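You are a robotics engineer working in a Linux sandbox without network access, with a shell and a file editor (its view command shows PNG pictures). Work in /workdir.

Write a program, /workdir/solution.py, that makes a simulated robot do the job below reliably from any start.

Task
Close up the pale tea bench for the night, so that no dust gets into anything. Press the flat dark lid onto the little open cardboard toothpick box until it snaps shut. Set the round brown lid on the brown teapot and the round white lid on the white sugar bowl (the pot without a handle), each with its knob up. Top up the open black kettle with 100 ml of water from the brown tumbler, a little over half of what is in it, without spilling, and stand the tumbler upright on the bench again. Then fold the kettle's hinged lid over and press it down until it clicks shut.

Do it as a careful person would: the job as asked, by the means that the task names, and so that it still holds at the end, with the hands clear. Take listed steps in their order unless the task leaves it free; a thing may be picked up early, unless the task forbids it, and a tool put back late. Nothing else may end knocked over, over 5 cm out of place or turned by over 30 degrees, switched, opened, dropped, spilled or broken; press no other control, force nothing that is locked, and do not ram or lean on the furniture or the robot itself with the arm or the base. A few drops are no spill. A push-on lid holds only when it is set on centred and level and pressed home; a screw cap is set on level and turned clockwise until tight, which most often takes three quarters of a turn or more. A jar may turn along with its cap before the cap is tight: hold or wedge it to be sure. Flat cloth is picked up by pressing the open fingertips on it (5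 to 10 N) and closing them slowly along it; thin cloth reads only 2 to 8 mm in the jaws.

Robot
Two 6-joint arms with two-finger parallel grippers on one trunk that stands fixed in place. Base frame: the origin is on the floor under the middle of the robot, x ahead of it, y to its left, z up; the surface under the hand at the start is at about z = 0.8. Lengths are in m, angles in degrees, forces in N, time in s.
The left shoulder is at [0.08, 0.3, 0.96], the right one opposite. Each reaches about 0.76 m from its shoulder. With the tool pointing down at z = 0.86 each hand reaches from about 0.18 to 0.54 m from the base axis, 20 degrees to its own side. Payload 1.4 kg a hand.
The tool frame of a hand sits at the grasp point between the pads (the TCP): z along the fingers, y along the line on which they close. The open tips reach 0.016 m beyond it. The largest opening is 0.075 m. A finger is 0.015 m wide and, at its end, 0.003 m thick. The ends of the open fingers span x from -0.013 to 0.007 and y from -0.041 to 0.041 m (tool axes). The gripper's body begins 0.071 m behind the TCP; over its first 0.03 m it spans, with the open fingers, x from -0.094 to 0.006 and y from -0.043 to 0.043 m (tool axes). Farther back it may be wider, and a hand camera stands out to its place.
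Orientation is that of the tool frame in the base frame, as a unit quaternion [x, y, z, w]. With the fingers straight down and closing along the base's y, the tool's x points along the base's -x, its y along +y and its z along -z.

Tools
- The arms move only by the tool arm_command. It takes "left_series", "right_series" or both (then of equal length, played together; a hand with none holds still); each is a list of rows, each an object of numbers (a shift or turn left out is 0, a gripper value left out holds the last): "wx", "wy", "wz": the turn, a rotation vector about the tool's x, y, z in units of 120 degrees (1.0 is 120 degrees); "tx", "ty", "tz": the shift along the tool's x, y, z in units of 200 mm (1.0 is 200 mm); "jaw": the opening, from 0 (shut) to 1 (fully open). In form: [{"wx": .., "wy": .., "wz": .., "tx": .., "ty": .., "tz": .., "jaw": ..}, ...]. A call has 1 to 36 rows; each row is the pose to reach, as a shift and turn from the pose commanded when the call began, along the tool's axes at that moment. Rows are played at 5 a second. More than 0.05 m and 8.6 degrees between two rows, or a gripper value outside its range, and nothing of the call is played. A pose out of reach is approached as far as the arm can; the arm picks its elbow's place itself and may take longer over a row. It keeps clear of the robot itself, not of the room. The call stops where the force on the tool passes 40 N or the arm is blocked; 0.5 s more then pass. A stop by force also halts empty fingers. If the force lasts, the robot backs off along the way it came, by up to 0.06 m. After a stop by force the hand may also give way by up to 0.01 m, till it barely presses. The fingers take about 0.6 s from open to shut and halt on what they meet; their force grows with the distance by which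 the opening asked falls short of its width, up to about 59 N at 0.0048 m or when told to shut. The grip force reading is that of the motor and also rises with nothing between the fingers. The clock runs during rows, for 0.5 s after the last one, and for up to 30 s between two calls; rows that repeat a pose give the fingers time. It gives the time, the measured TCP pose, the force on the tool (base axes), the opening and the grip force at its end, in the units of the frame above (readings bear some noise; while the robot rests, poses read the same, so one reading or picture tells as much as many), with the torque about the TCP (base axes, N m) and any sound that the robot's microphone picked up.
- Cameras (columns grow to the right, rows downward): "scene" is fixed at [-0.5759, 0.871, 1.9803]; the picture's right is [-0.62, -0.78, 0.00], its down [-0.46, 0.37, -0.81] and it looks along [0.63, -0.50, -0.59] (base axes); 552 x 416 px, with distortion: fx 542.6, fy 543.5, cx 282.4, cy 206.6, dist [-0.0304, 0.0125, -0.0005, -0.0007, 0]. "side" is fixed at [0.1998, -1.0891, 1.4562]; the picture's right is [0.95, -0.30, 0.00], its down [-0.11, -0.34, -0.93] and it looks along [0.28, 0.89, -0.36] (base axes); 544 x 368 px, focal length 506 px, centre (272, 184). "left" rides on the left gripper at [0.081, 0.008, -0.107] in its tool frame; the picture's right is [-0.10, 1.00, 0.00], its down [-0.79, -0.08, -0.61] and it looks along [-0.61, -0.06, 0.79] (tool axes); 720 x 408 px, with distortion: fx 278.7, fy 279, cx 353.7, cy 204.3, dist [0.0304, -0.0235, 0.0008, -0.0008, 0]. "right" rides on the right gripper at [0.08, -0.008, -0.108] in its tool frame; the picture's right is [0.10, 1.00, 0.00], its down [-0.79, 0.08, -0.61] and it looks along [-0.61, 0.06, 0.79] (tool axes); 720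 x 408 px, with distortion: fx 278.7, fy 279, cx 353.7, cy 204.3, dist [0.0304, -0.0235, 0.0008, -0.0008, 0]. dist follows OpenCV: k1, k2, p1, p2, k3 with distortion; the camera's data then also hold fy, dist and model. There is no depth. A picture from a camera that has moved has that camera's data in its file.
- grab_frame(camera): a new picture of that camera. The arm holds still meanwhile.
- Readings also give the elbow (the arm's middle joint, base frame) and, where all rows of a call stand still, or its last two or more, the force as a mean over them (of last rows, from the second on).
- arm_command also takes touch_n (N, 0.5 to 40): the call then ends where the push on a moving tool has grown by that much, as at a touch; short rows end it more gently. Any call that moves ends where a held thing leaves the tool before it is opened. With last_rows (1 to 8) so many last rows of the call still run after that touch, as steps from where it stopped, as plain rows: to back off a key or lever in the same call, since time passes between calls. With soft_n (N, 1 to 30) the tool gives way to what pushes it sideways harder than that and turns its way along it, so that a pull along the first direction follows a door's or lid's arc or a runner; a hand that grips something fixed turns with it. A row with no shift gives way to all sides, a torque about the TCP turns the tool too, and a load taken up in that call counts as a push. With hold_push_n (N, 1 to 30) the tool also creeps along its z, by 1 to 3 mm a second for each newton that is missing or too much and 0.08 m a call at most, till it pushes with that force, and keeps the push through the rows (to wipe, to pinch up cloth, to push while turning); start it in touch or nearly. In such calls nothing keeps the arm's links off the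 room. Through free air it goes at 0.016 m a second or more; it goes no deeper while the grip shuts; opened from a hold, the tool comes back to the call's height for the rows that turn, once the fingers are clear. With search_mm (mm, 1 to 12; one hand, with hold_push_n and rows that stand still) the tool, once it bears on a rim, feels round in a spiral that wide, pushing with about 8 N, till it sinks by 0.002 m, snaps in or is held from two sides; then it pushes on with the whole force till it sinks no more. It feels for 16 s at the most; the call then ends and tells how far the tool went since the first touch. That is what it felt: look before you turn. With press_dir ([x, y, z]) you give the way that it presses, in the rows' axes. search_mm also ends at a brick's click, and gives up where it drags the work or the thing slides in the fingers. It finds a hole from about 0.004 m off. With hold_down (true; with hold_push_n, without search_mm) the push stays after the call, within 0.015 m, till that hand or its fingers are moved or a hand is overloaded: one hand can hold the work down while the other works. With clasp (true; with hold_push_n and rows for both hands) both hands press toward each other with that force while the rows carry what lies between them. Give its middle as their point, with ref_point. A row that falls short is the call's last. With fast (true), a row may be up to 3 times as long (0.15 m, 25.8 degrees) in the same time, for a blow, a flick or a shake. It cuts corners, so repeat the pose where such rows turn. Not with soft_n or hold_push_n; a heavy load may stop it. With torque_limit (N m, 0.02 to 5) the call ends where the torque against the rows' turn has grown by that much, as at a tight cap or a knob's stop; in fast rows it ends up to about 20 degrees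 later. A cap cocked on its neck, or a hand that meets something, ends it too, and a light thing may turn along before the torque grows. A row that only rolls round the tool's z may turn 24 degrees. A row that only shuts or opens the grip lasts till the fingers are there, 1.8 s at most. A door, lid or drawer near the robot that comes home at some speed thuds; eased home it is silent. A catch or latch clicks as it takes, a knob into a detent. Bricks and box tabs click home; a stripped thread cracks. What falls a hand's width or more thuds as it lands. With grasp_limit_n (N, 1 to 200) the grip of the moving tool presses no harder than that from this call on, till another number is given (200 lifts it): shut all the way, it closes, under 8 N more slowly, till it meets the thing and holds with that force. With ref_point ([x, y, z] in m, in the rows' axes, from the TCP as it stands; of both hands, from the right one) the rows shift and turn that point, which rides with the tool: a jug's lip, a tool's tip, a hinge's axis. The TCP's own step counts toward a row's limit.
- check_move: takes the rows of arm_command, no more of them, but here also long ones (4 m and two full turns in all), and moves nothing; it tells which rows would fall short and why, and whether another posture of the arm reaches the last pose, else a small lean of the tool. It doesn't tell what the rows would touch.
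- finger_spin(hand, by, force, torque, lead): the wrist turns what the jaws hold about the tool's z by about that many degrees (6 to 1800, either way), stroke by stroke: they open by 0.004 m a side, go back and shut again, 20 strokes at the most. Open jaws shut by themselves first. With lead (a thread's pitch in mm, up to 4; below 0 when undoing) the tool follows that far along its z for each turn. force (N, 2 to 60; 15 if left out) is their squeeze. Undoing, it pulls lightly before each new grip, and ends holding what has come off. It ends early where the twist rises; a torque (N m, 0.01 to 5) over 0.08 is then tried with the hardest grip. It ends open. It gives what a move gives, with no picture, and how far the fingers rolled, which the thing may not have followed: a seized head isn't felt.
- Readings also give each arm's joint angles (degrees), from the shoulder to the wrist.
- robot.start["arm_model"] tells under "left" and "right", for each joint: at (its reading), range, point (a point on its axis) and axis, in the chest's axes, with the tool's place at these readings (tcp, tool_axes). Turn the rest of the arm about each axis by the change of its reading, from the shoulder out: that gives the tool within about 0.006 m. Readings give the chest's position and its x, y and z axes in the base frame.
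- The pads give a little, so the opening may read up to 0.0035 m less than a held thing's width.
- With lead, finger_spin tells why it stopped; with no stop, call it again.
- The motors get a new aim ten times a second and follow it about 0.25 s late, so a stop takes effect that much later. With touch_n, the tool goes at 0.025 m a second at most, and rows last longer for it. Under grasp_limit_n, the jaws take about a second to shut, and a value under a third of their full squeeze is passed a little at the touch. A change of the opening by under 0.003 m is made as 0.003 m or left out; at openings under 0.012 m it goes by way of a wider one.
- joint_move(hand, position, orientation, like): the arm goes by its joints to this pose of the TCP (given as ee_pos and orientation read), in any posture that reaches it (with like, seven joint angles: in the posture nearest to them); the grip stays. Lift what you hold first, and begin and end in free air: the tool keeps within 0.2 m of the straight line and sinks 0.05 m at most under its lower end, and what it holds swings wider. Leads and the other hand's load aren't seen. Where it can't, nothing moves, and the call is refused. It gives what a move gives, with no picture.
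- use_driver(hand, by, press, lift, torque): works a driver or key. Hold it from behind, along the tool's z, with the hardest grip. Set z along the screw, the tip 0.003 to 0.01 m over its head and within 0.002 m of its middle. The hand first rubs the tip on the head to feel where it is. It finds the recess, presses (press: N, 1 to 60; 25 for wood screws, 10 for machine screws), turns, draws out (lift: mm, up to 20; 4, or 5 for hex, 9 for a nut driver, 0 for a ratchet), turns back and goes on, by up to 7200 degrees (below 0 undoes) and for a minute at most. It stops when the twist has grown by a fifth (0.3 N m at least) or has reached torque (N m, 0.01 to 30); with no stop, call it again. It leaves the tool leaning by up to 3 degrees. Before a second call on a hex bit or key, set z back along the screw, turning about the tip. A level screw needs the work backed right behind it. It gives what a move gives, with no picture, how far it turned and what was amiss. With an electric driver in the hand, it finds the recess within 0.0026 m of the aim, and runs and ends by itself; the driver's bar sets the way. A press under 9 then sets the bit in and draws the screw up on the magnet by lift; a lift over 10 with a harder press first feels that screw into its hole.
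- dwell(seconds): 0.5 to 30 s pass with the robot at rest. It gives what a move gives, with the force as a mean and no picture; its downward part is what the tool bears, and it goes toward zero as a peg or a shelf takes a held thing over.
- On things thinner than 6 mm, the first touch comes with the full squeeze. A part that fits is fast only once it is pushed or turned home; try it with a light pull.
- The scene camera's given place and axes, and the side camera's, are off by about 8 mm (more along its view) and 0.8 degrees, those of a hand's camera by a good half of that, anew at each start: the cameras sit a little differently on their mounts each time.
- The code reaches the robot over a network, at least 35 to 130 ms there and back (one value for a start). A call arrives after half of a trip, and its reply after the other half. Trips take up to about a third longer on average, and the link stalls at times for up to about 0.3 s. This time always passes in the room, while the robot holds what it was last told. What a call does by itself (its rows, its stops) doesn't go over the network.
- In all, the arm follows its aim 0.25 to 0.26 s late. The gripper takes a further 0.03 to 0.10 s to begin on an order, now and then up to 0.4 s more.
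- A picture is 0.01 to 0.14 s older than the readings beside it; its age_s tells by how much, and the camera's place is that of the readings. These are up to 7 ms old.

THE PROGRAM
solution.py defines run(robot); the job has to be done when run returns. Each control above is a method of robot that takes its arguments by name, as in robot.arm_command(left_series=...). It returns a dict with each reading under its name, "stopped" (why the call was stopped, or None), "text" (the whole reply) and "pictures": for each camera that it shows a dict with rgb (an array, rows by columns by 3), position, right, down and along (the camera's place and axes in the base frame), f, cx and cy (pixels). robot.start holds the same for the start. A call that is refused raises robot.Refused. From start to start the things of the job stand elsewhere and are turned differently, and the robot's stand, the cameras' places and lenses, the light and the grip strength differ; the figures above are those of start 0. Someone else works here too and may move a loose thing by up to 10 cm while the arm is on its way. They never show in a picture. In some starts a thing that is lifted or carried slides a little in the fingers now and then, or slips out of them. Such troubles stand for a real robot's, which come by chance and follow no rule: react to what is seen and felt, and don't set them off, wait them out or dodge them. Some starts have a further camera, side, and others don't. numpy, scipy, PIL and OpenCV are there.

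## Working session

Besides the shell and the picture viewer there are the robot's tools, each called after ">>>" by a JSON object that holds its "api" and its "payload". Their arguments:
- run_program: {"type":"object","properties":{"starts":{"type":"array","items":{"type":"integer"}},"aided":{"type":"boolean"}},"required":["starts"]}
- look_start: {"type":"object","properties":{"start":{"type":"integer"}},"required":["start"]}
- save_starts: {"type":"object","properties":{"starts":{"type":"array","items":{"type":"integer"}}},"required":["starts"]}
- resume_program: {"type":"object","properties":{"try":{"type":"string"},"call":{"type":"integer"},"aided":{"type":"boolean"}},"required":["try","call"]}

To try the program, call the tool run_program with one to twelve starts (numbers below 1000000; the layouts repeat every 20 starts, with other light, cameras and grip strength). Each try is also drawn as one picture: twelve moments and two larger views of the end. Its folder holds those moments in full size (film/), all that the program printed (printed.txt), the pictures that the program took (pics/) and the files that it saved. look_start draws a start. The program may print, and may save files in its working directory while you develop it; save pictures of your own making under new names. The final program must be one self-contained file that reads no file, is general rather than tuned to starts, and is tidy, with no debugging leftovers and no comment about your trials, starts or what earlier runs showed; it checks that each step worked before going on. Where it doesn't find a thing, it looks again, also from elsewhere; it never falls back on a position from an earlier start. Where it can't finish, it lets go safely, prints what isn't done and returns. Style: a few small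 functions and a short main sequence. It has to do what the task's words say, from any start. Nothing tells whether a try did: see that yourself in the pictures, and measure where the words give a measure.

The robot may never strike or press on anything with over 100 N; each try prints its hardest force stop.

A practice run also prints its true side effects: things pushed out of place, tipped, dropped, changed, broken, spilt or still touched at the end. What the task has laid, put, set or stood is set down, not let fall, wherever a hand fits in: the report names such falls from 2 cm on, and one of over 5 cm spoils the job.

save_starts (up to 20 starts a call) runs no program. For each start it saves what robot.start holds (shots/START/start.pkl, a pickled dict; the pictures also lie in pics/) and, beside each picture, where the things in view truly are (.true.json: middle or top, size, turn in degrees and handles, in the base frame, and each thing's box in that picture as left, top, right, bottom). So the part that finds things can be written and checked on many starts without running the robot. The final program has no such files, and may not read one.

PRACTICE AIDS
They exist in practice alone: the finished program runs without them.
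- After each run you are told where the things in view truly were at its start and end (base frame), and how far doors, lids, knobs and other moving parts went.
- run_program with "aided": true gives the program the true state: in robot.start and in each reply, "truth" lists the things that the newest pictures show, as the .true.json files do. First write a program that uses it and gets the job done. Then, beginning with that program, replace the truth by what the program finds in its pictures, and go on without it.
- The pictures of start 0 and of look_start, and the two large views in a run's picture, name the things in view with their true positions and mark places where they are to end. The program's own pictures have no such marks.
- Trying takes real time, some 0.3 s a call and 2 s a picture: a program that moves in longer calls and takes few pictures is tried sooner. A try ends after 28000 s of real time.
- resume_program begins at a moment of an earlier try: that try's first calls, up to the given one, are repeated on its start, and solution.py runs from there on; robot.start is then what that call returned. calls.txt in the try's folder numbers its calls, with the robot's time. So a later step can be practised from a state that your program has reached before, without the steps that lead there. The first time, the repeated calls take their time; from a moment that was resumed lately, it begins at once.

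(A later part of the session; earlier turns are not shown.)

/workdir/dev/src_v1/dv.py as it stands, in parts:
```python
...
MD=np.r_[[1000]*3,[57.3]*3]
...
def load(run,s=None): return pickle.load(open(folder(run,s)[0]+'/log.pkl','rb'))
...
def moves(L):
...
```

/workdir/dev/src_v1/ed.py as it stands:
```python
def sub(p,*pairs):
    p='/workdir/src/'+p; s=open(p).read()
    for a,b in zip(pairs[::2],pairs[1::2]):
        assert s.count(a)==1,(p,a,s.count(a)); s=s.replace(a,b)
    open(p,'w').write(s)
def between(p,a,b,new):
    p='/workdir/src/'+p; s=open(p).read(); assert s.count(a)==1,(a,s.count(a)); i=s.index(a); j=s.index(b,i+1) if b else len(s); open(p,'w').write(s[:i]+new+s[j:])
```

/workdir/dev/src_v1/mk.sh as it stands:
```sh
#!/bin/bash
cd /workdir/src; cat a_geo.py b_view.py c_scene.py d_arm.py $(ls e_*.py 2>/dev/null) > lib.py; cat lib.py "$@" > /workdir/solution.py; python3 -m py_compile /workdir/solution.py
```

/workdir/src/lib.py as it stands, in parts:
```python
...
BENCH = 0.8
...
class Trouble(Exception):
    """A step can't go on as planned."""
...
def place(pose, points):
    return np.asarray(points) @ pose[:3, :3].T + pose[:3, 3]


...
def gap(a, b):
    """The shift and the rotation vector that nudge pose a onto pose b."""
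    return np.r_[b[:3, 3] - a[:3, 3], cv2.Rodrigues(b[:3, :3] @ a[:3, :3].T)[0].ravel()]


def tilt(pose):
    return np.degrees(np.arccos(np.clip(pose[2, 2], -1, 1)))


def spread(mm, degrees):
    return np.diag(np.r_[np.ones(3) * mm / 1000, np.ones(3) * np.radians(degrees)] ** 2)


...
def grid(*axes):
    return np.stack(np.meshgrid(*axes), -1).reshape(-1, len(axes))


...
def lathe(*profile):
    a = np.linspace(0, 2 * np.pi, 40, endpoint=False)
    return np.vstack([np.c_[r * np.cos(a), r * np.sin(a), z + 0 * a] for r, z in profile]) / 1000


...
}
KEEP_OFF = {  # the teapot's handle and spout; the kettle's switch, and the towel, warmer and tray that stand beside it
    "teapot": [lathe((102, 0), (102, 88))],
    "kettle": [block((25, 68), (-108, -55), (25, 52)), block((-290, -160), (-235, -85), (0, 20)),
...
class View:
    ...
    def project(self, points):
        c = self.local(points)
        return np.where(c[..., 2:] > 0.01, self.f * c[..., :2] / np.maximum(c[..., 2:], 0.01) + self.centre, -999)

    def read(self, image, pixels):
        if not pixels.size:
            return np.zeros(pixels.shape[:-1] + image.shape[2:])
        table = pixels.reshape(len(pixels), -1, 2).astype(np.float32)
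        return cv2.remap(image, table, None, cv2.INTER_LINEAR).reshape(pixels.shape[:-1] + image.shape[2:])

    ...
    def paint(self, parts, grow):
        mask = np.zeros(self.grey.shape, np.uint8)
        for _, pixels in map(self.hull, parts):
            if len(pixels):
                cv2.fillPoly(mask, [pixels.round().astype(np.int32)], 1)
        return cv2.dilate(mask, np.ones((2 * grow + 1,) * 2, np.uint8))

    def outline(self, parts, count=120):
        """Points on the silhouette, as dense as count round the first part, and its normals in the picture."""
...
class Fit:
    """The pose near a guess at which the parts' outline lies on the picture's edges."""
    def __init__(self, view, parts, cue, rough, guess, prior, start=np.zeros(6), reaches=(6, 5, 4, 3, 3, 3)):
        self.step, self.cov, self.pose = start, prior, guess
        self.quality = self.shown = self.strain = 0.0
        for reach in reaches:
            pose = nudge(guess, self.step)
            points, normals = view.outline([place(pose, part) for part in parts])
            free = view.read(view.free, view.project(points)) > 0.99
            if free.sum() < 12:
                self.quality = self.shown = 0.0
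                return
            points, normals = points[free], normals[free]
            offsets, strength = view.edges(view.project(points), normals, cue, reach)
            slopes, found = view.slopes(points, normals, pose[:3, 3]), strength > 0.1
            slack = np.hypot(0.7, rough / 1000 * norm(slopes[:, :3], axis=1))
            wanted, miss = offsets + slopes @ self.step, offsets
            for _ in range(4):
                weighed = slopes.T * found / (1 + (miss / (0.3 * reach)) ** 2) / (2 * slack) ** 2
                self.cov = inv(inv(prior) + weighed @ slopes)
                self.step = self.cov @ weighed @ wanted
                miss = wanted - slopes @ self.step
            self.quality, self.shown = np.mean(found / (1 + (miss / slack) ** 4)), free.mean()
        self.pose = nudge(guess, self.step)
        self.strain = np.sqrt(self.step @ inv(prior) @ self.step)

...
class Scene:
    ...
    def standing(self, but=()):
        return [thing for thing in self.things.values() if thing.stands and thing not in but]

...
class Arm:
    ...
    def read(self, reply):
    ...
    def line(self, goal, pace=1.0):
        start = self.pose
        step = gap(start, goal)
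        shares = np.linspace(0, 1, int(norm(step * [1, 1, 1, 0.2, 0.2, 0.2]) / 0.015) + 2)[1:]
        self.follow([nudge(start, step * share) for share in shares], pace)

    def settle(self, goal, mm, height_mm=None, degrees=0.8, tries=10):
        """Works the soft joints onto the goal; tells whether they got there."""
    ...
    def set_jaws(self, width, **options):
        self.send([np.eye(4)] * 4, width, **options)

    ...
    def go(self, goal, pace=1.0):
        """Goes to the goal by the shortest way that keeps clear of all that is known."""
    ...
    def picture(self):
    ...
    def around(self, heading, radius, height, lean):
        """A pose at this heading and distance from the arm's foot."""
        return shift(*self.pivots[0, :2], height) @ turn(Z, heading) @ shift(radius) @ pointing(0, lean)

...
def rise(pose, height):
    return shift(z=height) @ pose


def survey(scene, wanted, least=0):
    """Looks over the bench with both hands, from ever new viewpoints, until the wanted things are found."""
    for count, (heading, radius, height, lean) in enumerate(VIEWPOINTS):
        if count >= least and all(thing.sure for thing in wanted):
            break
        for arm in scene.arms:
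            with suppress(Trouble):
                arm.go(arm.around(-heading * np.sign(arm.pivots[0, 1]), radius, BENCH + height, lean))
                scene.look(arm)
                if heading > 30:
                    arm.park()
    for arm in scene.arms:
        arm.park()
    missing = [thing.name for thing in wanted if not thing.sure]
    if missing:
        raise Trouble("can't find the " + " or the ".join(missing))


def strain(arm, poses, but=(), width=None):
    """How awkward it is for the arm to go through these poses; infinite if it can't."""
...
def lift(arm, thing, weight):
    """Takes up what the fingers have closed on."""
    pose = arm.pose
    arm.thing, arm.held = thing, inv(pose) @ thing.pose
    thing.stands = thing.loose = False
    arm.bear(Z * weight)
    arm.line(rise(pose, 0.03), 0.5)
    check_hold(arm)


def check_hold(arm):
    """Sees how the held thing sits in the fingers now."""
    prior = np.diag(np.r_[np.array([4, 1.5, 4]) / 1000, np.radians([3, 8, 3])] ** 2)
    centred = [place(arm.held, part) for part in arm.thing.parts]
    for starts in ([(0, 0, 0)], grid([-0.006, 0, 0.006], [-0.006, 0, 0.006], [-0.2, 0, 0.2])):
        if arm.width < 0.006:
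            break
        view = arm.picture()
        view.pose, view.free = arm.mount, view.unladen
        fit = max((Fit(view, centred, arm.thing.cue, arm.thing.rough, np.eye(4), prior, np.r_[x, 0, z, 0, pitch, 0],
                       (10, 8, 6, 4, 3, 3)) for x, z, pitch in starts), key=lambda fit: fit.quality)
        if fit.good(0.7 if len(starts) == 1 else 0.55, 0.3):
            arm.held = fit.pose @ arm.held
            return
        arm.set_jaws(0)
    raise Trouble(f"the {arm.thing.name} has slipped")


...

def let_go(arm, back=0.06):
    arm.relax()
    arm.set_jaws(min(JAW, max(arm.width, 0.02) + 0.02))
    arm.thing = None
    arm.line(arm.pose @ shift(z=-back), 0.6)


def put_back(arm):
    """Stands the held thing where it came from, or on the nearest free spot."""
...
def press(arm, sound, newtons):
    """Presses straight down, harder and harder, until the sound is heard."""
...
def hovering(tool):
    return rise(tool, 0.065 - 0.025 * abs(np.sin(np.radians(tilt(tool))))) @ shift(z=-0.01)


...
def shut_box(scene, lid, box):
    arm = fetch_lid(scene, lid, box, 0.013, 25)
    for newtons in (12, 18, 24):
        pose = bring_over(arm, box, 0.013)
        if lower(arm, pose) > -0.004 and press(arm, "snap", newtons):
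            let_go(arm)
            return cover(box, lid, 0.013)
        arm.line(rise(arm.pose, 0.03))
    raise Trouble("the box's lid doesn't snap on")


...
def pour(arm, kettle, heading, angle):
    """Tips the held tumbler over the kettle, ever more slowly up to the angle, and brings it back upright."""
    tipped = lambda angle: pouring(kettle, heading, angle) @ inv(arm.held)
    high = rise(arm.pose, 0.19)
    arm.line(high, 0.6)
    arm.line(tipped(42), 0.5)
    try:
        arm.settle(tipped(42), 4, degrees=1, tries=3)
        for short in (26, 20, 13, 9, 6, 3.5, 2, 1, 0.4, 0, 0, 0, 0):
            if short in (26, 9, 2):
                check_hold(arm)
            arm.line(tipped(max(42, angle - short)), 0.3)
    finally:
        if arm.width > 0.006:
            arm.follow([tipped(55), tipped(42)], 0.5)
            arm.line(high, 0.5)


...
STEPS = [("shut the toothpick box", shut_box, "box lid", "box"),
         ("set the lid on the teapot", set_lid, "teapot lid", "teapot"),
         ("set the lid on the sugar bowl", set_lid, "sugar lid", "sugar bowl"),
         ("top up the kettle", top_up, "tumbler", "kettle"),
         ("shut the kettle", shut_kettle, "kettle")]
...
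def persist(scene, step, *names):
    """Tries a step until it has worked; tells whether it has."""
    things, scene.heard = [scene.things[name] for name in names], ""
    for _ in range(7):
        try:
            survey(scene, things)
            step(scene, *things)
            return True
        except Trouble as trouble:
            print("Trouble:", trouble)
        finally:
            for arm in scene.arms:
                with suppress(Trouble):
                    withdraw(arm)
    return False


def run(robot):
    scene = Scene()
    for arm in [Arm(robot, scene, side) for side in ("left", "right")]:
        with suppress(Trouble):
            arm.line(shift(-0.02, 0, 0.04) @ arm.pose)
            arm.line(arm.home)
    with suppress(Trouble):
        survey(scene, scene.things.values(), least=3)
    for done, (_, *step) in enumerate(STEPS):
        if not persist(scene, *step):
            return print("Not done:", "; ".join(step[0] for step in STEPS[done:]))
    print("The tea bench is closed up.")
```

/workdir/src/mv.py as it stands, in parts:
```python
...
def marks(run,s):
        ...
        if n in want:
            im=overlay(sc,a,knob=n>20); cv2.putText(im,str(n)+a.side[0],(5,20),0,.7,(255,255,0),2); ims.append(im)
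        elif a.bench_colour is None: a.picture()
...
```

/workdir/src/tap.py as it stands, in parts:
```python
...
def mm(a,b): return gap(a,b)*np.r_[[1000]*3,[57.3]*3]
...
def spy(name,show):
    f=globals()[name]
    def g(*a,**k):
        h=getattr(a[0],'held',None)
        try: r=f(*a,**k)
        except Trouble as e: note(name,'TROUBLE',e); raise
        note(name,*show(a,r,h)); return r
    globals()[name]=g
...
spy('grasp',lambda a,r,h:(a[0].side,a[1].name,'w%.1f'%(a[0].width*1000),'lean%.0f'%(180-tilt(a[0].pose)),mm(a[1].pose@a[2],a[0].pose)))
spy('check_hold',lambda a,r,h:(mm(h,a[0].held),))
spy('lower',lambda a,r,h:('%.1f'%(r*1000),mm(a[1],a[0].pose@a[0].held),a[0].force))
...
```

View /workdir/view/a.png

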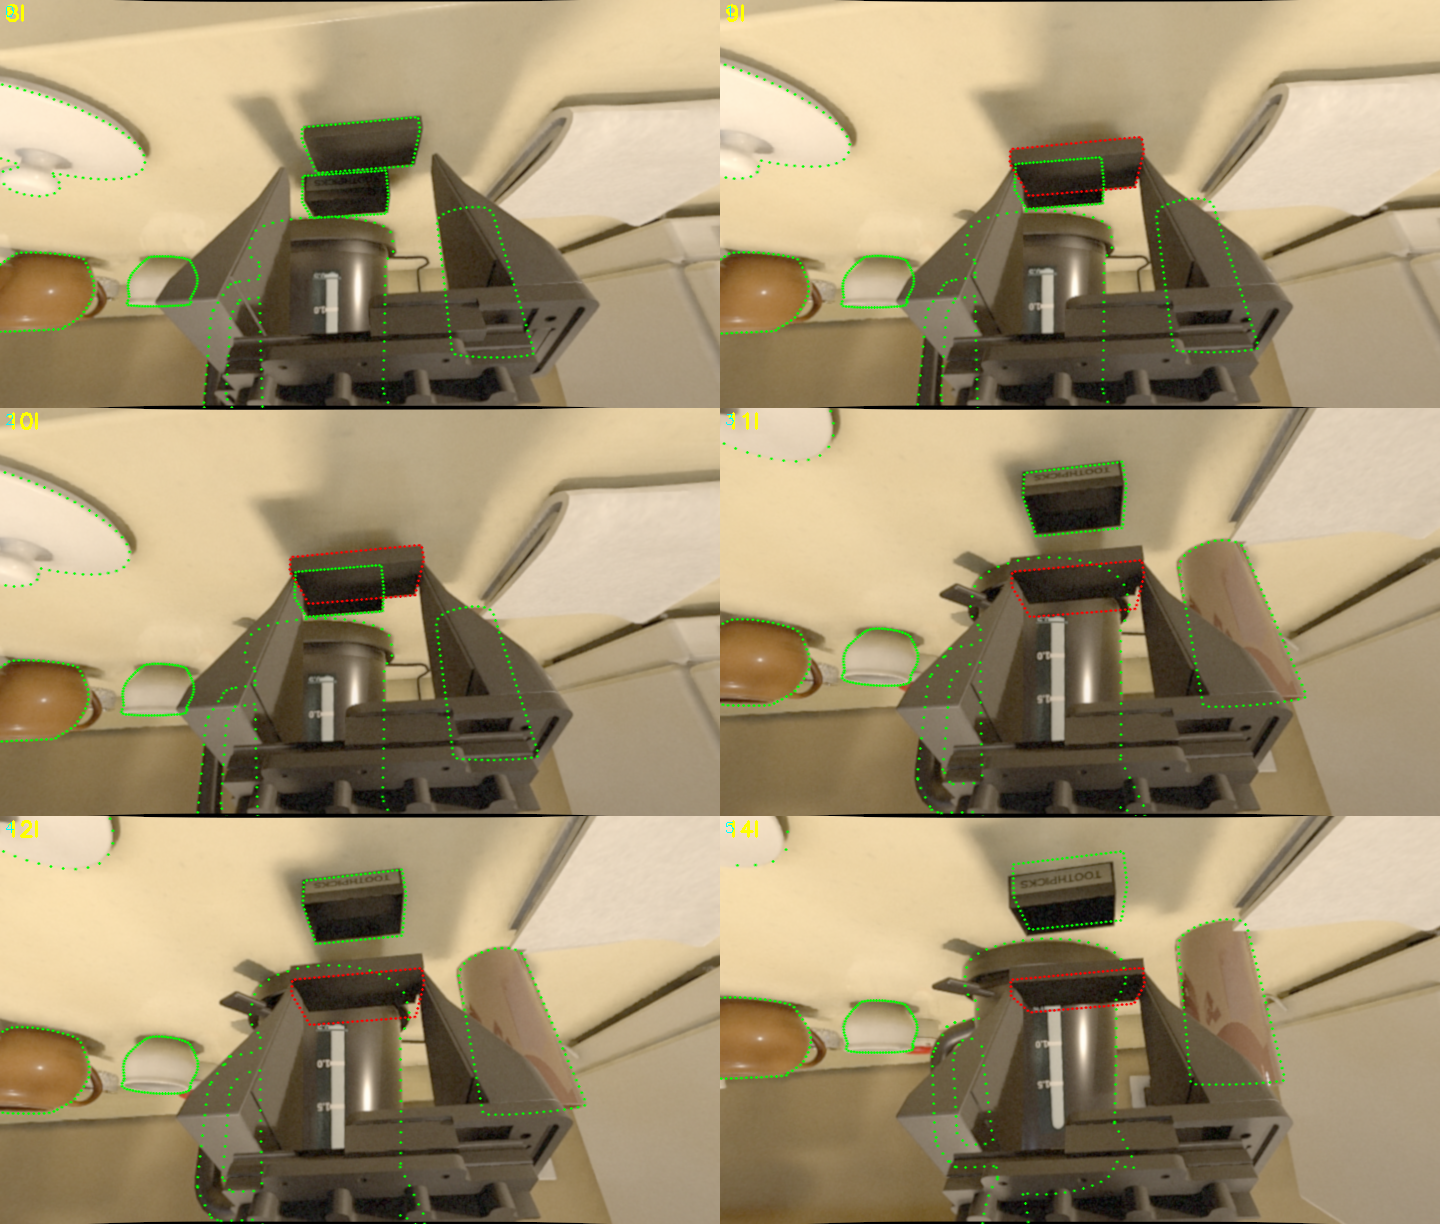

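```bash
cd /workdir/src; grep -n "def in_hand" -A22 ../dev/src_v1/*.py x*.py | head -60; cat ed.py; python3 - <<'E'
from dv import *
for run in (7,8):
    L=load(run); 
    M=list(moves(L)) if 0 else None
    print(run)
    for n,a,kw,q in moves(L):
        if n>22: print(n,a.side[0],(a.reading[:3,3]*1000),(gap(a.reading,a.command)*MD)[:3],a.force,'%.1f'%(a.width*1000),[l for l in q['text'].splitlines() if l.startswith('heard')])
E
```

```text
../dev/src_v1/e_job.py:62:def in_hand(arm, thing, expected, prior):
../dev/src_v1/e_job.py-63-    """The pose of a held thing in the tool frame, or None if it isn't there."""
../dev/src_v1/e_job.py-64-    view = arm.picture()
../dev/src_v1/e_job.py-65-    view.pose, view.free = arm.mount, view.unladen
../dev/src_v1/e_job.py-66-    fits = [thing.fit(view, expected, prior, start=np.r_[x, 0, z, 0, 0, 0], reaches=(10, 8, 6, 4, 3, 3))
../dev/src_v1/e_job.py-67-            for x, z in ((0, 0), (0.004, 0), (-0.004, 0), (0, 0.004), (0, -0.004))]
../dev/src_v1/e_job.py-68-    fit = max(fits, key=lambda fit: fit.quality)
../dev/src_v1/e_job.py-69-    return fit.pose if fit.good(0.6, 0.3) else None
../dev/src_v1/e_job.py-70-
../dev/src_v1/e_job.py-71-
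../dev/src_v1/e_job.py-72-def box_grip(yaw, lean):
../dev/src_v1/e_job.py-73-    return shift(z=0.002 + 0.004 * np.sin(np.radians(lean))) @ pointing(yaw, lean) @ shift(-0.001, 0, -0.016)
../dev/src_v1/e_job.py-74-
../dev/src_v1/e_job.py-75-
../dev/src_v1/e_job.py-76-def plan_box(scene, lid, box):
../dev/src_v1/e_job.py-77-    plans = []
../dev/src_v1/e_job.py-78-    for arm in scene.arms:
../dev/src_v1/e_job.py-79-        for yaw, lean in grid([0, 90, 180, 270], [0, 15, 30, 40]):
../dev/src_v1/e_job.py-80-            grip, width = box_grip(yaw, lean), 0.062 if yaw % 180 else 0.037
../dev/src_v1/e_job.py-81-            pose = lid.pose @ grip
../dev/src_v1/e_job.py-82-            pick = strain(arm, pose, [pose @ shift(z=-0.06)], [lid], min(JAW, width + 0.02))
../dev/src_v1/e_job.py-83-            for seat in (shift(z=0.014), shift(z=0.014) @ turn(Z, 180)) if pick < np.inf else ():
../dev/src_v1/e_job.py-84-                pose = box.pose @ seat @ grip
--
../dev/src_v1/lib.py:709:def in_hand(arm, thing, expected, prior):
../dev/src_v1/lib.py-710-    """The pose of a held thing in the tool frame, or None if it isn't there."""
../dev/src_v1/lib.py-711-    view = arm.picture()
../dev/src_v1/lib.py-712-    view.pose, view.free = arm.mount, view.unladen
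../dev/src_v1/lib.py-713-    fits = [thing.fit(view, expected, prior, start=np.r_[x, 0, z, 0, 0, 0], reaches=(10, 8, 6, 4, 3, 3))
../dev/src_v1/lib.py-714-            for x, z in ((0, 0), (0.004, 0), (-0.004, 0), (0, 0.004), (0, -0.004))]
../dev/src_v1/lib.py-715-    fit = max(fits, key=lambda fit: fit.quality)
../dev/src_v1/lib.py-716-    return fit.pose if fit.good(0.6, 0.3) else None
../dev/src_v1/lib.py-717-
../dev/src_v1/lib.py-718-
../dev/src_v1/lib.py-719-def box_grip(yaw, lean):
../dev/src_v1/lib.py-720-    return shift(z=0.002 + 0.004 * np.sin(np.radians(lean))) @ pointing(yaw, lean) @ shift(-0.001, 0, -0.016)
../dev/src_v1/lib.py-721-
../dev/src_v1/lib.py-722-
../dev/src_v1/lib.py-723-def plan_box(scene, lid, box):
../dev/src_v1/lib.py-724-    plans = []
../dev/src_v1/lib.py-725-    for arm in scene.arms:
../dev/src_v1/lib.py-726-        for yaw, lean in grid([0, 90, 180, 270], [0, 15, 30, 40]):
../dev/src_v1/lib.py-727-            grip, width = box_grip(yaw, lean), 0.062 if yaw % 180 else 0.037
../dev/src_v1/lib.py-728-            pose = lid.pose @ grip
../dev/src_v1/lib.py-729-            pick = strain(arm, pose, [pose @ shift(z=-0.06)], [lid], min(JAW, width + 0.02))
../dev/src_v1/lib.py-730-            for seat in (shift(z=0.014), shift(z=0.014) @ turn(Z, 180)) if pick < np.inf else ():
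../dev/src_v1/lib.py-731-                pose = box.pose @ seat @ grip
def sub(p,*pairs):
    p='/workdir/src/'+p; s=open(p).read()
    for a,b in zip(pairs[::2],pairs[1::2]):
        assert s.count(a)==1,(p,a,s.count(a)); s=s.replace(a,b)
    open(p,'w').write(s)
def between(p,a,b,new):
    p='/workdir/src/'+p; s=open(p).read(); assert s.count(a)==1,(a,s.count(a)); i=s.index(a); j=s.index(b,i+1) if b else len(s); open(p,'w').write(s[:i]+new+s[j:])
7
23 l [431.5 175.6 842.4] [-2.2 -1.7 -3.2] [-3.8  0.6  1.8] 56.9 []
24 l [427.9 175.2 840.3] [-2.8 -0.4 -2.4] [0.6 0.3 0.9] 56.9 []
26 l [425.7 175.7 821.1] [-1.2 -0.1 -4. ] [-0.9  0.7  1.3] 56.9 []
27 l [428.2 175.3 819.8] [-1.9  0.5 -4.3] [0.1 0.6 1. ] 56.9 []
29 l [426.3 175.1 817.1] [-0.   0.7 -1.6] [-1.8  0.4  0.8] 37.1 []
30 l [426.3 175.  817.1] [-0.   0.8 -1.6] [-2.3  1.3  1. ] 37.1 []
31 l [423.2 175.8 857.9] [ 3.  -0.   7.4] [-1.6  0.6 -1.8] 37.1 []
33 l [406.2  71.6 909.8] [ 0.8 -1.3 -2. ] [-4.7  1.7 -1.3] 37.1 []
34 l [405.3  71.4 901.1] [ 0.2 -2.3 -3. ] [2.1 0.5 1.7] 37.1 []
36 l [405.9  69.1 872.9] [-1.4 -1.  -6.2] [ 0.1 -0.1  1.9] 37.1 []
37 l [405.   70.  868.7] [-1.9 -0.7 -5.1] [ 2.1 -0.3  1.6] 37.1 []
39 l [404.9  70.7 844.1] [-2.3 -1.1 -5.4] [-3.8  1.9  1.5] 37.1 []
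41 l [404.9  69.4 840.1] [-2.6 -0.3 -6.6] [ 2.9 -1.4  1.6] 37.1 []
43 l [403.7  70.4 834.6] [-1.6 -0.4 -5.4] [ 1.1 -0.2  1.5] 37.1 []
45 l [403.7  70.7 831.7] [-0.6 -1.  -4.3] [-2.   1.5  1.7] 37.1 []
47 l [404.9  69.3 831.1] [-0.7 -0.1 -5.6] [0.9 0.4 2.3] 37.1 []
49 l [405.2  69.3 830.4] [-1.1  0.8 -9.1] [ 1.8 -0.5  3.4] 37.1 []
51 l [405.3  69.7 828.9] [ -1.6   1.3 -14.2] [ 2.9 -0.7  5.5] 37.1 ['heard: snap']
53 l [404.9  68.7 828.5] [ -1.7   2.8 -18.8] [ 2.7 -0.1  7.5] 37.1 []
55 l [405.1  68.6 828. ] [ -2.1   4.5 -22.9] [ 1.2  0.8 10. ] 37.1 []
57 l [405.3  68.3 827.9] [ -2.6   6.5 -26.9] [ 3.8 -2.7 11.4] 37.1 []
59 l [405.4  68.1 827.7] [ -3.3   8.7 -30.7] [-1.7  1.6 11.2] 37.1 []
61 l [406.3  69.9 816.1] [ -4.2   6.9 -19.1] [ 0.7 -0.3  7.6] 48.9 []
62 l [398.5  74.6 852.5] [ 4.3 -0.1  4.4] [-0.9  1.1 -1.6] 49.1 []
8
23 r [ 394.5 -227.3  851.4] [1.2 2.4 0.8] [-5.  -2.1  1.3] 45.0 []
24 r [ 396.9 -227.1  854.4] [1.2 2.4 1.8] [-3. -1. -1.] 45.0 []
26 r [ 405.3 -223.8  838.6] [ 3.5  1.5 -0. ] [-3.6 -0.2  0.3] 45.0 []
27 r [ 406.3 -224.9  835.9] [4.8 1.4 0.8] [-2.8 -0.8  0.4] 45.0 []
28 r [ 408.7 -224.6  836.5] [3.6 0.9 0.9] [-5.6 -0.7  0.6] 45.0 []
29 r [ 408.8 -224.2  836.4] [2.4 0.1 1.2] [ 1.6 -0.1  1. ] 45.0 []
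30 r [ 409.1 -224.6  836.7] [ 0.8 -0.3  1.1] [-1.1  1.3  0.8] 45.0 []
31 r [ 407.9 -224.9  836.3] [ 0.5 -0.5  1.4] [-1.  -0.9 -0.5] 45.0 []
33 r [ 407.9 -225.7  836.4] [0.5 0.3 1.3] [-0.5  0.1  0.3] 14.6 []
34 r [ 405.2 -225.8  872.3] [3.2 0.6 5.3] [-1.1 -1.2 -3.4] 14.6 []
36 r [ 554.6 -288.7  994.7] [ 2.5 -1.3 -2.6] [1.6 1.  1.2] 14.6 []
37 r [ 555.9 -290.3  982.6] [ 2.1 -2.3 -0.8] [-1.1  0.5  0.8] 14.6 []
39 r [ 558.1 -291.1  955.9] [ 0.5 -2.5  3.3] [10.1  0.8  3.7] 14.6 []
40 r [ 555.6 -291.2  954.2] [ 1.1 -2.7  9.1] [6.7 0.6 1.5] 14.6 []
41 r [ 556.  -291.4  959.3] [ 1.2 -2.6  9.7] [ 3.6  1.  -1.1] 14.6 []
43 r [ 557.3 -292.   948.3] [ 0.5 -2.2  2.6] [-1.8  0.1 -1. ] 14.6 []
44 r [ 556.1 -292.8  944.3] [ 0.8 -1.  -0.5] [2.9 0.3 1.1] 14.6 []
45 r [ 556.2 -292.2  943.3] [ 0.8 -0.3 -2.7] [ 0.9 -0.5  1.2] 14.6 []
47 r [ 554.5 -290.8  934. ] [ 2.3 -1.1 -2.7] [2.1 0.1 1. ] 14.6 []
49 r [ 556.1 -292.   932.8] [ 2.2 -0.6 -6.4] [ 1.2 -0.6  1.9] 14.6 []
51 r [ 556.3 -292.4  923.9] [ 1.8  0.2 -5.3] [-4.7  0.6  0.2] 14.6 []
53 r [ 557.4 -291.7  923.6] [ 0.4  0.4 -7.9] [ 0.3 -0.2  3.3] 14.6 []
55 r [ 557.6 -291.1  923.2] [ -1.3  -0.1 -10.1] [-0.4  0.7  5.2] 14.6 []
57 r [ 557.3 -291.4  923.2] [ -2.7  -0.2 -12.3] [-5.9  0.2  1.5] 14.6 []
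59 r [ 557.6 -290.8  924.7] [-0.3 -0.6 -1.5] [-6.1 -0.1 -1.1] 14.6 []
60 r [ 557.4 -291.3  924.7] [-0.1 -0.1 -1.5] [ 0.4 -0.4  0.8] 35.5 []
61 r [ 534.4 -292.   959.1] [-0.5  0.4  8.2] [-0.2 -0.3 -1.7] 35.5 []
63 r [ 263.5 -298.  1025.4] [-3.  -0.3 -1.3] [ 2.  -0.1  1.1] 35.5 []
```

```bash
cd /workdir/src; python3 - <<'E'
from ed import *
between('e_job.py','def check_hold(arm):','def let_go(','''def backdrop(view, arm):
    """Blinds the view to where other things, which may look alike, lie behind the held one."""
    others = [place(thing.pose, part) for thing in arm.scene.standing() for part in thing.parts + CLUTTER.get(thing.name, [])]
    view.free = view.unladen * (1 - view.paint(others, 3))


def check_hold(arm):
    """Sees how the held thing sits in the fingers now; tells whether the picture has made that clear."""
    if arm.width < 0.006:
        raise Trouble(f"the {arm.thing.name} has slipped out")
    view, thing = arm.picture(), arm.thing
    backdrop(view, arm)
    view.pose = arm.mount
    fit = Fit(view, arm.load, thing.cue, thing.rough, np.eye(4), spread(0.7, 0.7), reaches=(4, 3, 3))
    if not (fit.good(0.85, 0.45) and fit.strain < 2.5):
        prior = np.diag(np.r_[np.array([4, 1, 4]) / 1000, np.radians([3, 8, 3])] ** 2)
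        fit = max((Fit(view, arm.load, thing.cue, thing.rough, np.eye(4), prior, np.r_[x, 0, z, 0, pitch, 0], (10, 8, 6, 4, 3, 3))
                   for x, z, pitch in grid([0, -0.006, 0.006], [0, -0.006, 0.006], [0, -0.2, 0.2])), key=lambda fit: fit.quality)
        if not fit.good(0.75, 0.6):
            return False
    arm.held = fit.pose @ arm.held
    return True


def inspect(arm):
    """Holds the load up before bare bench to see how it sits."""
    if check_hold(arm):
        return
    lean = 180 - tilt(arm.pose)
    leans = [lean] if arm.thing.name == "tumbler" else [0, -15, 15]
    poses = [arm.around(heading, radius, BENCH + height, lean)
             for heading, radius, height, lean in grid(np.arange(-45, 46, 15), [0.22, 0.27, 0.32], [0.07, 0.12, 0.2], leans)]
    view, ranked = arm.picture(), []
    for pose in poses:
        view.pose = pose @ arm.mount
        backdrop(view, arm)
        shown = view.read(view.free, view.project(view.outline([place(pose, part) for part in arm.load])[0])).mean()
        ranked.append((norm(gap(arm.pose, pose)[:3]) - 3 * shown, pose))
    for pose in islice((pose for _, pose in sorted(ranked, key=lambda entry: entry[0]) if strain(arm, [pose]) < 4), 0, 9, 3):
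        arm.go(pose)
        arm.set_jaws(0)
        if check_hold(arm):
            return
    raise Trouble(f"can't see how the {arm.thing.name} sits in the fingers")


def lower(arm, pose):
    """Sets the held thing gently down on a pose from just above; returns how far above it has come to rest."""
    goal = pose @ inv(arm.held)
    arm.line(rise(goal, 0.013), 0.5)
    arm.settle(rise(goal, 0.013), 0.6, 2.5, 0.6)
    slack = gap(arm.reading, arm.command)[2]
    for height in (0.008, 0.004, 0, -0.002, -0.003):
        if gap(arm.reading, arm.command)[2] > min(slack, 0) - 0.008:
            arm.line(rise(goal, max(height, arm.pose[2, 3] - goal[2, 3] - 0.005)), 0.4)
    return arm.pose[2, 3] - goal[2, 3]


''')
sub('e_job.py','''    arm.line(rise(pose, 0.03), 0.5)
    check_hold(arm)
''','''    arm.line(rise(pose, 0.03), 0.5)
''',
'''    with suppress(Trouble):
        check_hold(arm)
    lower(arm, pose)''','''    check_hold(arm)
    lower(arm, pose)''',
'''        check_hold(arm)
        before = base.pose
''','''        if not check_hold(arm):
            inspect(arm)
            goal = hovering(base.pose @ seat @ inv(arm.held))
            arm.go(goal)
            arm.settle(goal, 3, tries=3)
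        before = base.pose
''',
'''        if lower(arm, pose) > -0.004 and press(arm, "snap", newtons):''','''        if abs(lower(arm, pose)) < 0.005 and press(arm, "snap", newtons):''',
'''    for newtons in (12, 18, 24):''','''    for newtons in (12, 12, 18, 18, 24):''')
sub('a_geo.py','''KEEP_OFF = {  # the teapot's handle and spout; the kettle's switch, and the towel, warmer and tray that stand beside it
    "teapot": [lathe((102, 0), (102, 88))],''','''CLUTTER = {  # the teapot's handle and spout; the kettle's switch, and the towel, warmer and tray that stand beside it
    "teapot": [lathe((102, 0), (102, 88))],''')
sub('c_scene.py','KEEP_OFF','CLUTTER')
sub('e_pour.py','''        if arm.width > 0.006:
            put_back(arm)''','''        if arm.width > 0.006:
            arm.line(rise(arm.pose, 0.03))
            put_back(arm)''',
'''    for done, (_, *step) in enumerate(STEPS):
        if not persist(scene, *step):
            return print("Not done:", "; ".join(step[0] for step in STEPS[done:]))
    print("The tea bench is closed up.")''','''    undone = [title for title, *step in STEPS if not persist(scene, *step)]
    print("Not done: " + "; ".join(undone) if undone else "The tea bench is closed up.")''',
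'for _ in range(7):','for _ in range(4):')
sub('tap.py',"spy('check_hold',lambda a,r,h:(mm(h,a[0].held),))","spy('check_hold',lambda a,r,h:(r,mm(h,a[0].held),))\nspy('inspect',lambda a,r,h:())")
E
./mk.sh tap.py; cat > t14.py <<'E'
from mv import *
import lib
_F=lib.Fit.good
def good(s,*a):
    r=_F(s,*a); print('   q%.2f sh%.2f st%.1f'%(s.quality,s.shown,s.strain),s.step*MD,r); return r
lib.Fit.good=good
h=None
for n,sc,a,T in marks(*sys.argv[1:3]):
    if a.bench_colour is None: a.picture()
    if a.thing:
        if h is None or len(sys.argv)<4: h=a.held
        a.held=h; print(n,a.thing.name,check_hold(a))
E
python3 t14.py 16 0 keep
```

```text
   q0.91 sh0.55 st0.5 [ 0.2  0.  -0.2  0.  -0.1 -0. ] True
9 box lid True
   q0.93 sh0.55 st0.4 [ 0.1  0.  -0.2  0.  -0.1 -0. ] True
10 box lid True
   q0.95 sh0.34 st0.3 [ 0.   0.1 -0.1 -0.1  0.   0.2] False
   q0.97 sh0.33 st0.2 [ 0.2 -0.  -0.3 -0.2  0.3  0.5] False
11 box lid False
   q0.92 sh0.33 st0.4 [ 0.   0.1 -0.1 -0.1  0.   0.2] False
   q0.93 sh0.33 st0.2 [ 0.2  0.  -0.3 -0.2  0.3  0.4] False
12 box lid False
   q0.95 sh0.34 st0.4 [ 0.1  0.1 -0.  -0.1  0.   0.2] False
   q0.99 sh0.28 st0.2 [ 0.1  0.1 -0.1 -0.2  0.2  0.4] False
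13 box lid False
   q0.35 sh0.13 st0.9 [ 0.4  0.2  0.3  0.1  0.2 -0.1] False
   q1.00 sh0.12 st1.0 [-1.7  0.  -0.5 -0.3  6.5  0.7] False
14 box lid False
   q0.35 sh0.13 st0.9 [ 0.4  0.2  0.3  0.1  0.2 -0.1] False
   q1.00 sh0.12 st1.0 [-1.7  0.  -0.5 -0.3  6.5  0.7] False
15 box lid False
   q0.56 sh0.23 st1.1 [ 0.4  0.2  0.3  0.1  0.4 -0.2] False
   q1.00 sh0.16 st2.3 [-7.7 -0.  -4.2 -0.7  2.4  1.4] False
16 box lid False
```

```bash
cd /workdir/src; python3 - <<'E'
from ed import *
between('e_job.py','def backdrop(view, arm):','def lower(','''def backdrop(view, arm, pose):
    """Blinds the view to the things that lie behind the held one; returns how much of its outline is left."""
    view.pose = pose @ arm.mount
    others = [place(thing.pose, part) for thing in arm.scene.standing() for part in thing.parts + CLUTTER.get(thing.name, [])]
    view.free = view.unladen * (1 - view.paint(others, 3))
    view.pose = arm.mount
    outline = view.project(view.outline(arm.load)[0])
    return view.read(view.free, outline).sum() / (1 + view.read(view.unladen, outline).sum())


def check_hold(arm):
    """Sees how the held thing sits in the fingers now; tells whether the picture has made that clear."""
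    if arm.width < 0.006:
        raise Trouble(f"the {arm.thing.name} has slipped out")
    view, thing = arm.picture(), arm.thing
    if backdrop(view, arm, arm.pose) < 0.65:
        return False
    fit = Fit(view, arm.load, thing.cue, thing.rough, np.eye(4), spread(0.7, 0.7), reaches=(4, 3, 3))
    if not (fit.good(0.85, 0.25) and fit.strain < 2.5):
        prior = np.diag(np.r_[np.array([4, 1, 4]) / 1000, np.radians([3, 8, 3])] ** 2)
        fit = max((Fit(view, arm.load, thing.cue, thing.rough, np.eye(4), prior, np.r_[x, 0, z, 0, pitch, 0], (10, 8, 6, 4, 3, 3))
                   for x, z, pitch in grid([0, -0.006, 0.006], [0, -0.006, 0.006], [0, -0.2, 0.2])), key=lambda fit: fit.quality)
    if fit.good(0.75, 0.25):
        arm.held = fit.pose @ arm.held
    return fit.good(0.75, 0.25)


def inspect(arm):
    """Holds the load up before bare bench to see how it sits."""
    view = arm.picture()
    poses = [arm.around(heading, radius, BENCH + height, lean)
             for heading, radius, height, lean in grid(np.arange(-45, 46, 15), [0.22, 0.3], [0.07, 0.14, 0.2], [0, -15, 15])]
    poses.sort(key=lambda pose: norm(gap(arm.pose, pose)[:3]) - 3 * backdrop(view, arm, pose))
    for pose in islice((pose for pose in poses if strain(arm, [pose]) < 4), 0, 9, 3):
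        arm.go(pose)
        if check_hold(arm):
            return
    raise Trouble(f"can't see how the {arm.thing.name} sits in the fingers")


''')
E
./mk.sh tap.py;python3 t14.py 16 0 keep
```

```text
   q0.91 sh0.55 st0.5 [ 0.2  0.  -0.2  0.  -0.1 -0. ] True
   q0.91 sh0.55 st0.5 [ 0.2  0.  -0.2  0.  -0.1 -0. ] True
   q0.91 sh0.55 st0.5 [ 0.2  0.  -0.2  0.  -0.1 -0. ] True
9 box lid True
   q0.93 sh0.55 st0.4 [ 0.1  0.  -0.2  0.  -0.1 -0. ] True
   q0.93 sh0.55 st0.4 [ 0.1  0.  -0.2  0.  -0.1 -0. ] True
   q0.93 sh0.55 st0.4 [ 0.1  0.  -0.2  0.  -0.1 -0. ] True
10 box lid True
11 box lid False
12 box lid False
13 box lid False
14 box lid False
15 box lid False
16 box lid False
```

>>> {"api": "run_program", "payload": {"starts": [0], "aided": true}}

```text
start 0: the program ran to its end; ended at 1018 s after 586 calls; force stops 0; side effects: none; picture: runs/017_start0/film.png
truly, at the start (base frame, m): empty toothpick box middle [0.433, 0.215, 0.81], turned -91.0 degrees; teapot lid middle [0.351, -0.04, 0.816], turned -91.0 degrees; brown teapot middle [0.592, -0.22, 0.847], turned -1.0 degrees; sugar bowl lid middle [0.344, 0.075, 0.818], turned -73.0 degrees; sugar bowl middle [0.651, -0.088, 0.832], turned 97.0 degrees; smoked tumbler middle [0.53, 0.33, 0.865], turned 90.0 degrees; kettle middle [0.59, 0.137, 0.914], turned -90.0 degrees; tea bench top [0.53, -0.1, 0.8], turned 90.0 degrees; kettle lid middle [0.591, 0.115, 1.072], turned to 82.0 degrees (shut 0.0, open 82.0); toothpick box lid middle [0.38, 0.23, 0.804], turned 90.0 degrees; white guest towel middle [0.424, 0.39, 0.812], its own corners [[0.478, 0.328, 0.803], [0.481, 0.333, 0.809], [0.503, 0.347, 0.807], [0.479, 0.326, 0.819]], 29% lying open; blue teacup middle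 [0.45, -0.5, 0.836], turned -140.0 degrees; kettle switch middle [0.493, 0.113, 0.838], turned to 0.0 degrees (shut 0.0, open 14.0); kettle base middle [0.59, 0.168, 0.811], turned -90.0 degrees; tea tray middle [0.49, -0.59, 0.825], turned 90.0 degrees; towel warmer switch middle [0.538, 0.59, 0.834], turned to -7.0 degrees (shut -7.0, open 7.0)
truly, at the end (base frame, m): empty toothpick box middle [0.468, 0.153, 0.81], turned -89.0 degrees; teapot lid middle [0.362, -0.039, 0.816], turned -90.0 degrees; brown teapot middle [0.592, -0.22, 0.847], turned -1.0 degrees; sugar bowl lid middle [0.346, 0.079, 0.818], turned -74.0 degrees; sugar bowl middle [0.651, -0.088, 0.832], turned 97.0 degrees; smoked tumbler middle [0.533, 0.312, 0.865], turned 89.0 degrees; kettle middle [0.59, 0.136, 0.914], turned -89.0 degrees; tea bench top [0.53, -0.1, 0.8], turned 90.0 degrees; kettle lid middle [0.591, 0.114, 1.072], turned to 81.8 degrees (shut 0.0, open 82.0); white guest towel middle [0.424, 0.39, 0.812], its own corners [[0.478, 0.328, 0.803], [0.481, 0.333, 0.809], [0.503, 0.347, 0.807], [0.479, 0.326, 0.819]], 29% lying open; toothpick box lid middle [0.468, 0.153, 0.817], turned 91.0 degrees; blue teacup middle [0.45, -0.5, 0.836], turned -140.0 degrees; kettle switch middle [0.494, 0.111, 0.838], turned to 0.0 degrees (shut 0.0, open 14.0); kettle base middle [0.59, 0.168, 0.811], turned -90.0 degrees; tea tray middle [0.49, -0.59, 0.825], turned 90.0 degrees; towel warmer switch middle [0.538, 0.59, 0.834], turned to -7.0 degrees (shut -7.0, open 7.0)
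truly, parts that move: kettle lid turns from 0 (shut) to 82 (open) degrees: 82 at the start, 81.8 to 82 on the way, 81.8 at the end; kettle switch turns from 0 (shut) to 14 (open) degrees: 0 at the start, 0 to 0.5 on the way, 0 at the end; towel warmer switch turns from -7 (shut) to 7 (open) degrees: -7 at the start, -7 to -7 on the way, -7 at the end; teapot cupboard left door turns from 0 (shut) to 95 (open) degrees: 0 at the start, 0 to 0 on the way, 0 at the end; dial turns from 0 (shut) to 355 (open) degrees: 0 at the start, 0 to 0 on the way, 0 at the end
Trouble: can't get a clear look at the teapot
Trouble: can't get a clear look at the teapot
Trouble: can't get a clear look at the teapot
Trouble: can't get a clear look at the teapot
Trouble: the sugar lid isn't where it was
Trouble: can't see how the sugar lid sits in the fingers
Trouble: the sugar lid isn't where it was
Trouble: the sugar lid isn't where it was
Poured 105 ml into the kettle.
Trouble: the kettle's knob isn't where it was
Trouble: the kettle's knob isn't where it was
Trouble: the kettle's knob isn't where it was
Trouble: the kettle's knob isn't where it was
Not done: set the lid on the teapot; set the lid on the sugar bowl; shut the kettle
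```

```bash
cd /workdir/runs/017_start0; grep -v "survey$" notes.txt | cut -c1-130 | awk 'NR<=32 || /sugar|tumbler|water|pour|knob|kettle/'
```

```text
24 t43 p7 confirm box lid True [383.3 227.5]
26 t44 p8 confirm box lid True [382.5 227.9]
29 t48 p8 grasp left box lid w61.8 lean30 [-0.3  0.9 -1.4  0.3  0.2  0. ]
34 t54 p9 check_hold False [0. 0. 0. 0. 0. 0.]
37 t57 p11 check_hold True [ 0.5  0.7  0.1 -0.2 -0.1  0.2]
37 t57 p11 inspect
40 t60 p12 confirm box False [468.5 150.8]
43 t63 p13 check_hold False [0. 0. 0. 0. 0. 0.]
46 t66 p15 check_hold True [ 0.1  0.1 -0.1 -0.  -0.   0. ]
46 t66 p15 inspect
48 t68 p16 confirm box True [468.4 150.2]
54 t74 p16 lower -0.1 [ 0.9 -0.7 -0.  -0.1 -0.5 -0.3] [-0.6 -0.3  6. ]
56 t77 p16 press True heard: snap
59 t81 p16 let_go
64 t97 p17 confirm teapot lid True [352.1 -42. ]
66 t98 p18 confirm teapot lid True [351.7 -42. ]
74 t107 p18 grasp right teapot lid w14.6 lean30 [-0.5 -0.4 -0.7 -0.3  0.1 -0.1]
79 t115 p19 check_hold False [0. 0. 0. 0. 0. 0.]
82 t119 p21 check_hold True [-0.3  0.1 -0.1 -0.1 -0.4  0.1]
82 t119 p21 inspect
85 t123 p22 confirm teapot False [ 595.4 -222.6]
94 t142 p25 check_hold False [0. 0. 0. 0. 0. 0.]
97 t146 p27 check_hold True [-0.1  0.  -0.1 -0.  -0.2  0. ]
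97 t146 p27 inspect
100 t150 p28 confirm teapot False [ 594.1 -223.5]
109 t170 p31 check_hold False [0. 0. 0. 0. 0. 0.]
112 t173 p33 check_hold True [ 0.   0.  -0.  -0.  -0.2  0. ]
112 t173 p33 inspect
115 t177 p34 confirm teapot False [ 593.5 -223.6]
124 t196 p37 check_hold False [0. 0. 0. 0. 0. 0.]
127 t200 p39 check_hold True [-0.1 -0.   0.   0.  -0.1  0. ]
127 t200 p39 inspect
431 t728 p129 confirm sugar lid True [344.9  75.7]
434 t730 p130 confirm sugar lid False [344.9  75.5]
435 t732 p130 grasp TROUBLE the sugar lid isn't where it was
440 t750 p131 confirm sugar lid True [344.4  75.7]
443 t752 p132 confirm sugar lid True [344.2  76.6]
446 t757 p132 grasp right sugar lid w18.4 lean41 [ 1.9  3.   2.4  0.3 -0.7 -0.3]
460 t776 p137 inspect TROUBLE can't see how the sugar lid sits in the fingers
480 t817 p140 confirm sugar lid True [347.3  79. ]
483 t819 p141 confirm sugar lid False [347.3  78.7]
484 t820 p141 grasp TROUBLE the sugar lid isn't where it was
489 t838 p142 confirm sugar lid True [346.2  80. ]
492 t840 p143 confirm sugar lid False [346.2  79.9]
493 t842 p143 grasp TROUBLE the sugar lid isn't where it was
497 t855 p144 measure_water 172.5
501 t864 p145 confirm tumbler True [533.3 327. ]
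504 t866 p146 confirm tumbler True [534.2 328. ]
507 t870 p146 grasp left tumbler w65.1 lean70 [ 0.8  0.6 -0.4  0.1 -0.1 -0.1]
532 t917 p150 pour 50 75.0
554 t946 p153 measure_water 67.2
559 t962 p154 confirm kettle's knob True [592.3 165. ]
562 t964 p155 confirm kettle's knob False [592.3 165. ]
563 t966 p155 grasp TROUBLE the kettle's knob isn't where it was
568 t980 p156 confirm kettle's knob False [592.3 165. ]
569 t981 p156 grasp TROUBLE the kettle's knob isn't where it was
575 t996 p157 confirm kettle's knob True [592.3 164.6]
578 t998 p158 confirm kettle's knob False [592.3 164.6]
579 t999 p158 grasp TROUBLE the kettle's knob isn't where it was
584 t1013 p159 confirm kettle's knob False [592.3 164.6]
585 t1014 p159 grasp TROUBLE the kettle's knob isn't where it was
```

```bash
cd /workdir/src; sed -i 's/knob=n>20/knob=True/' mv.py; python3 mv.py 17 0 22 130 133 135 155 156
```

```text
(no output)
```

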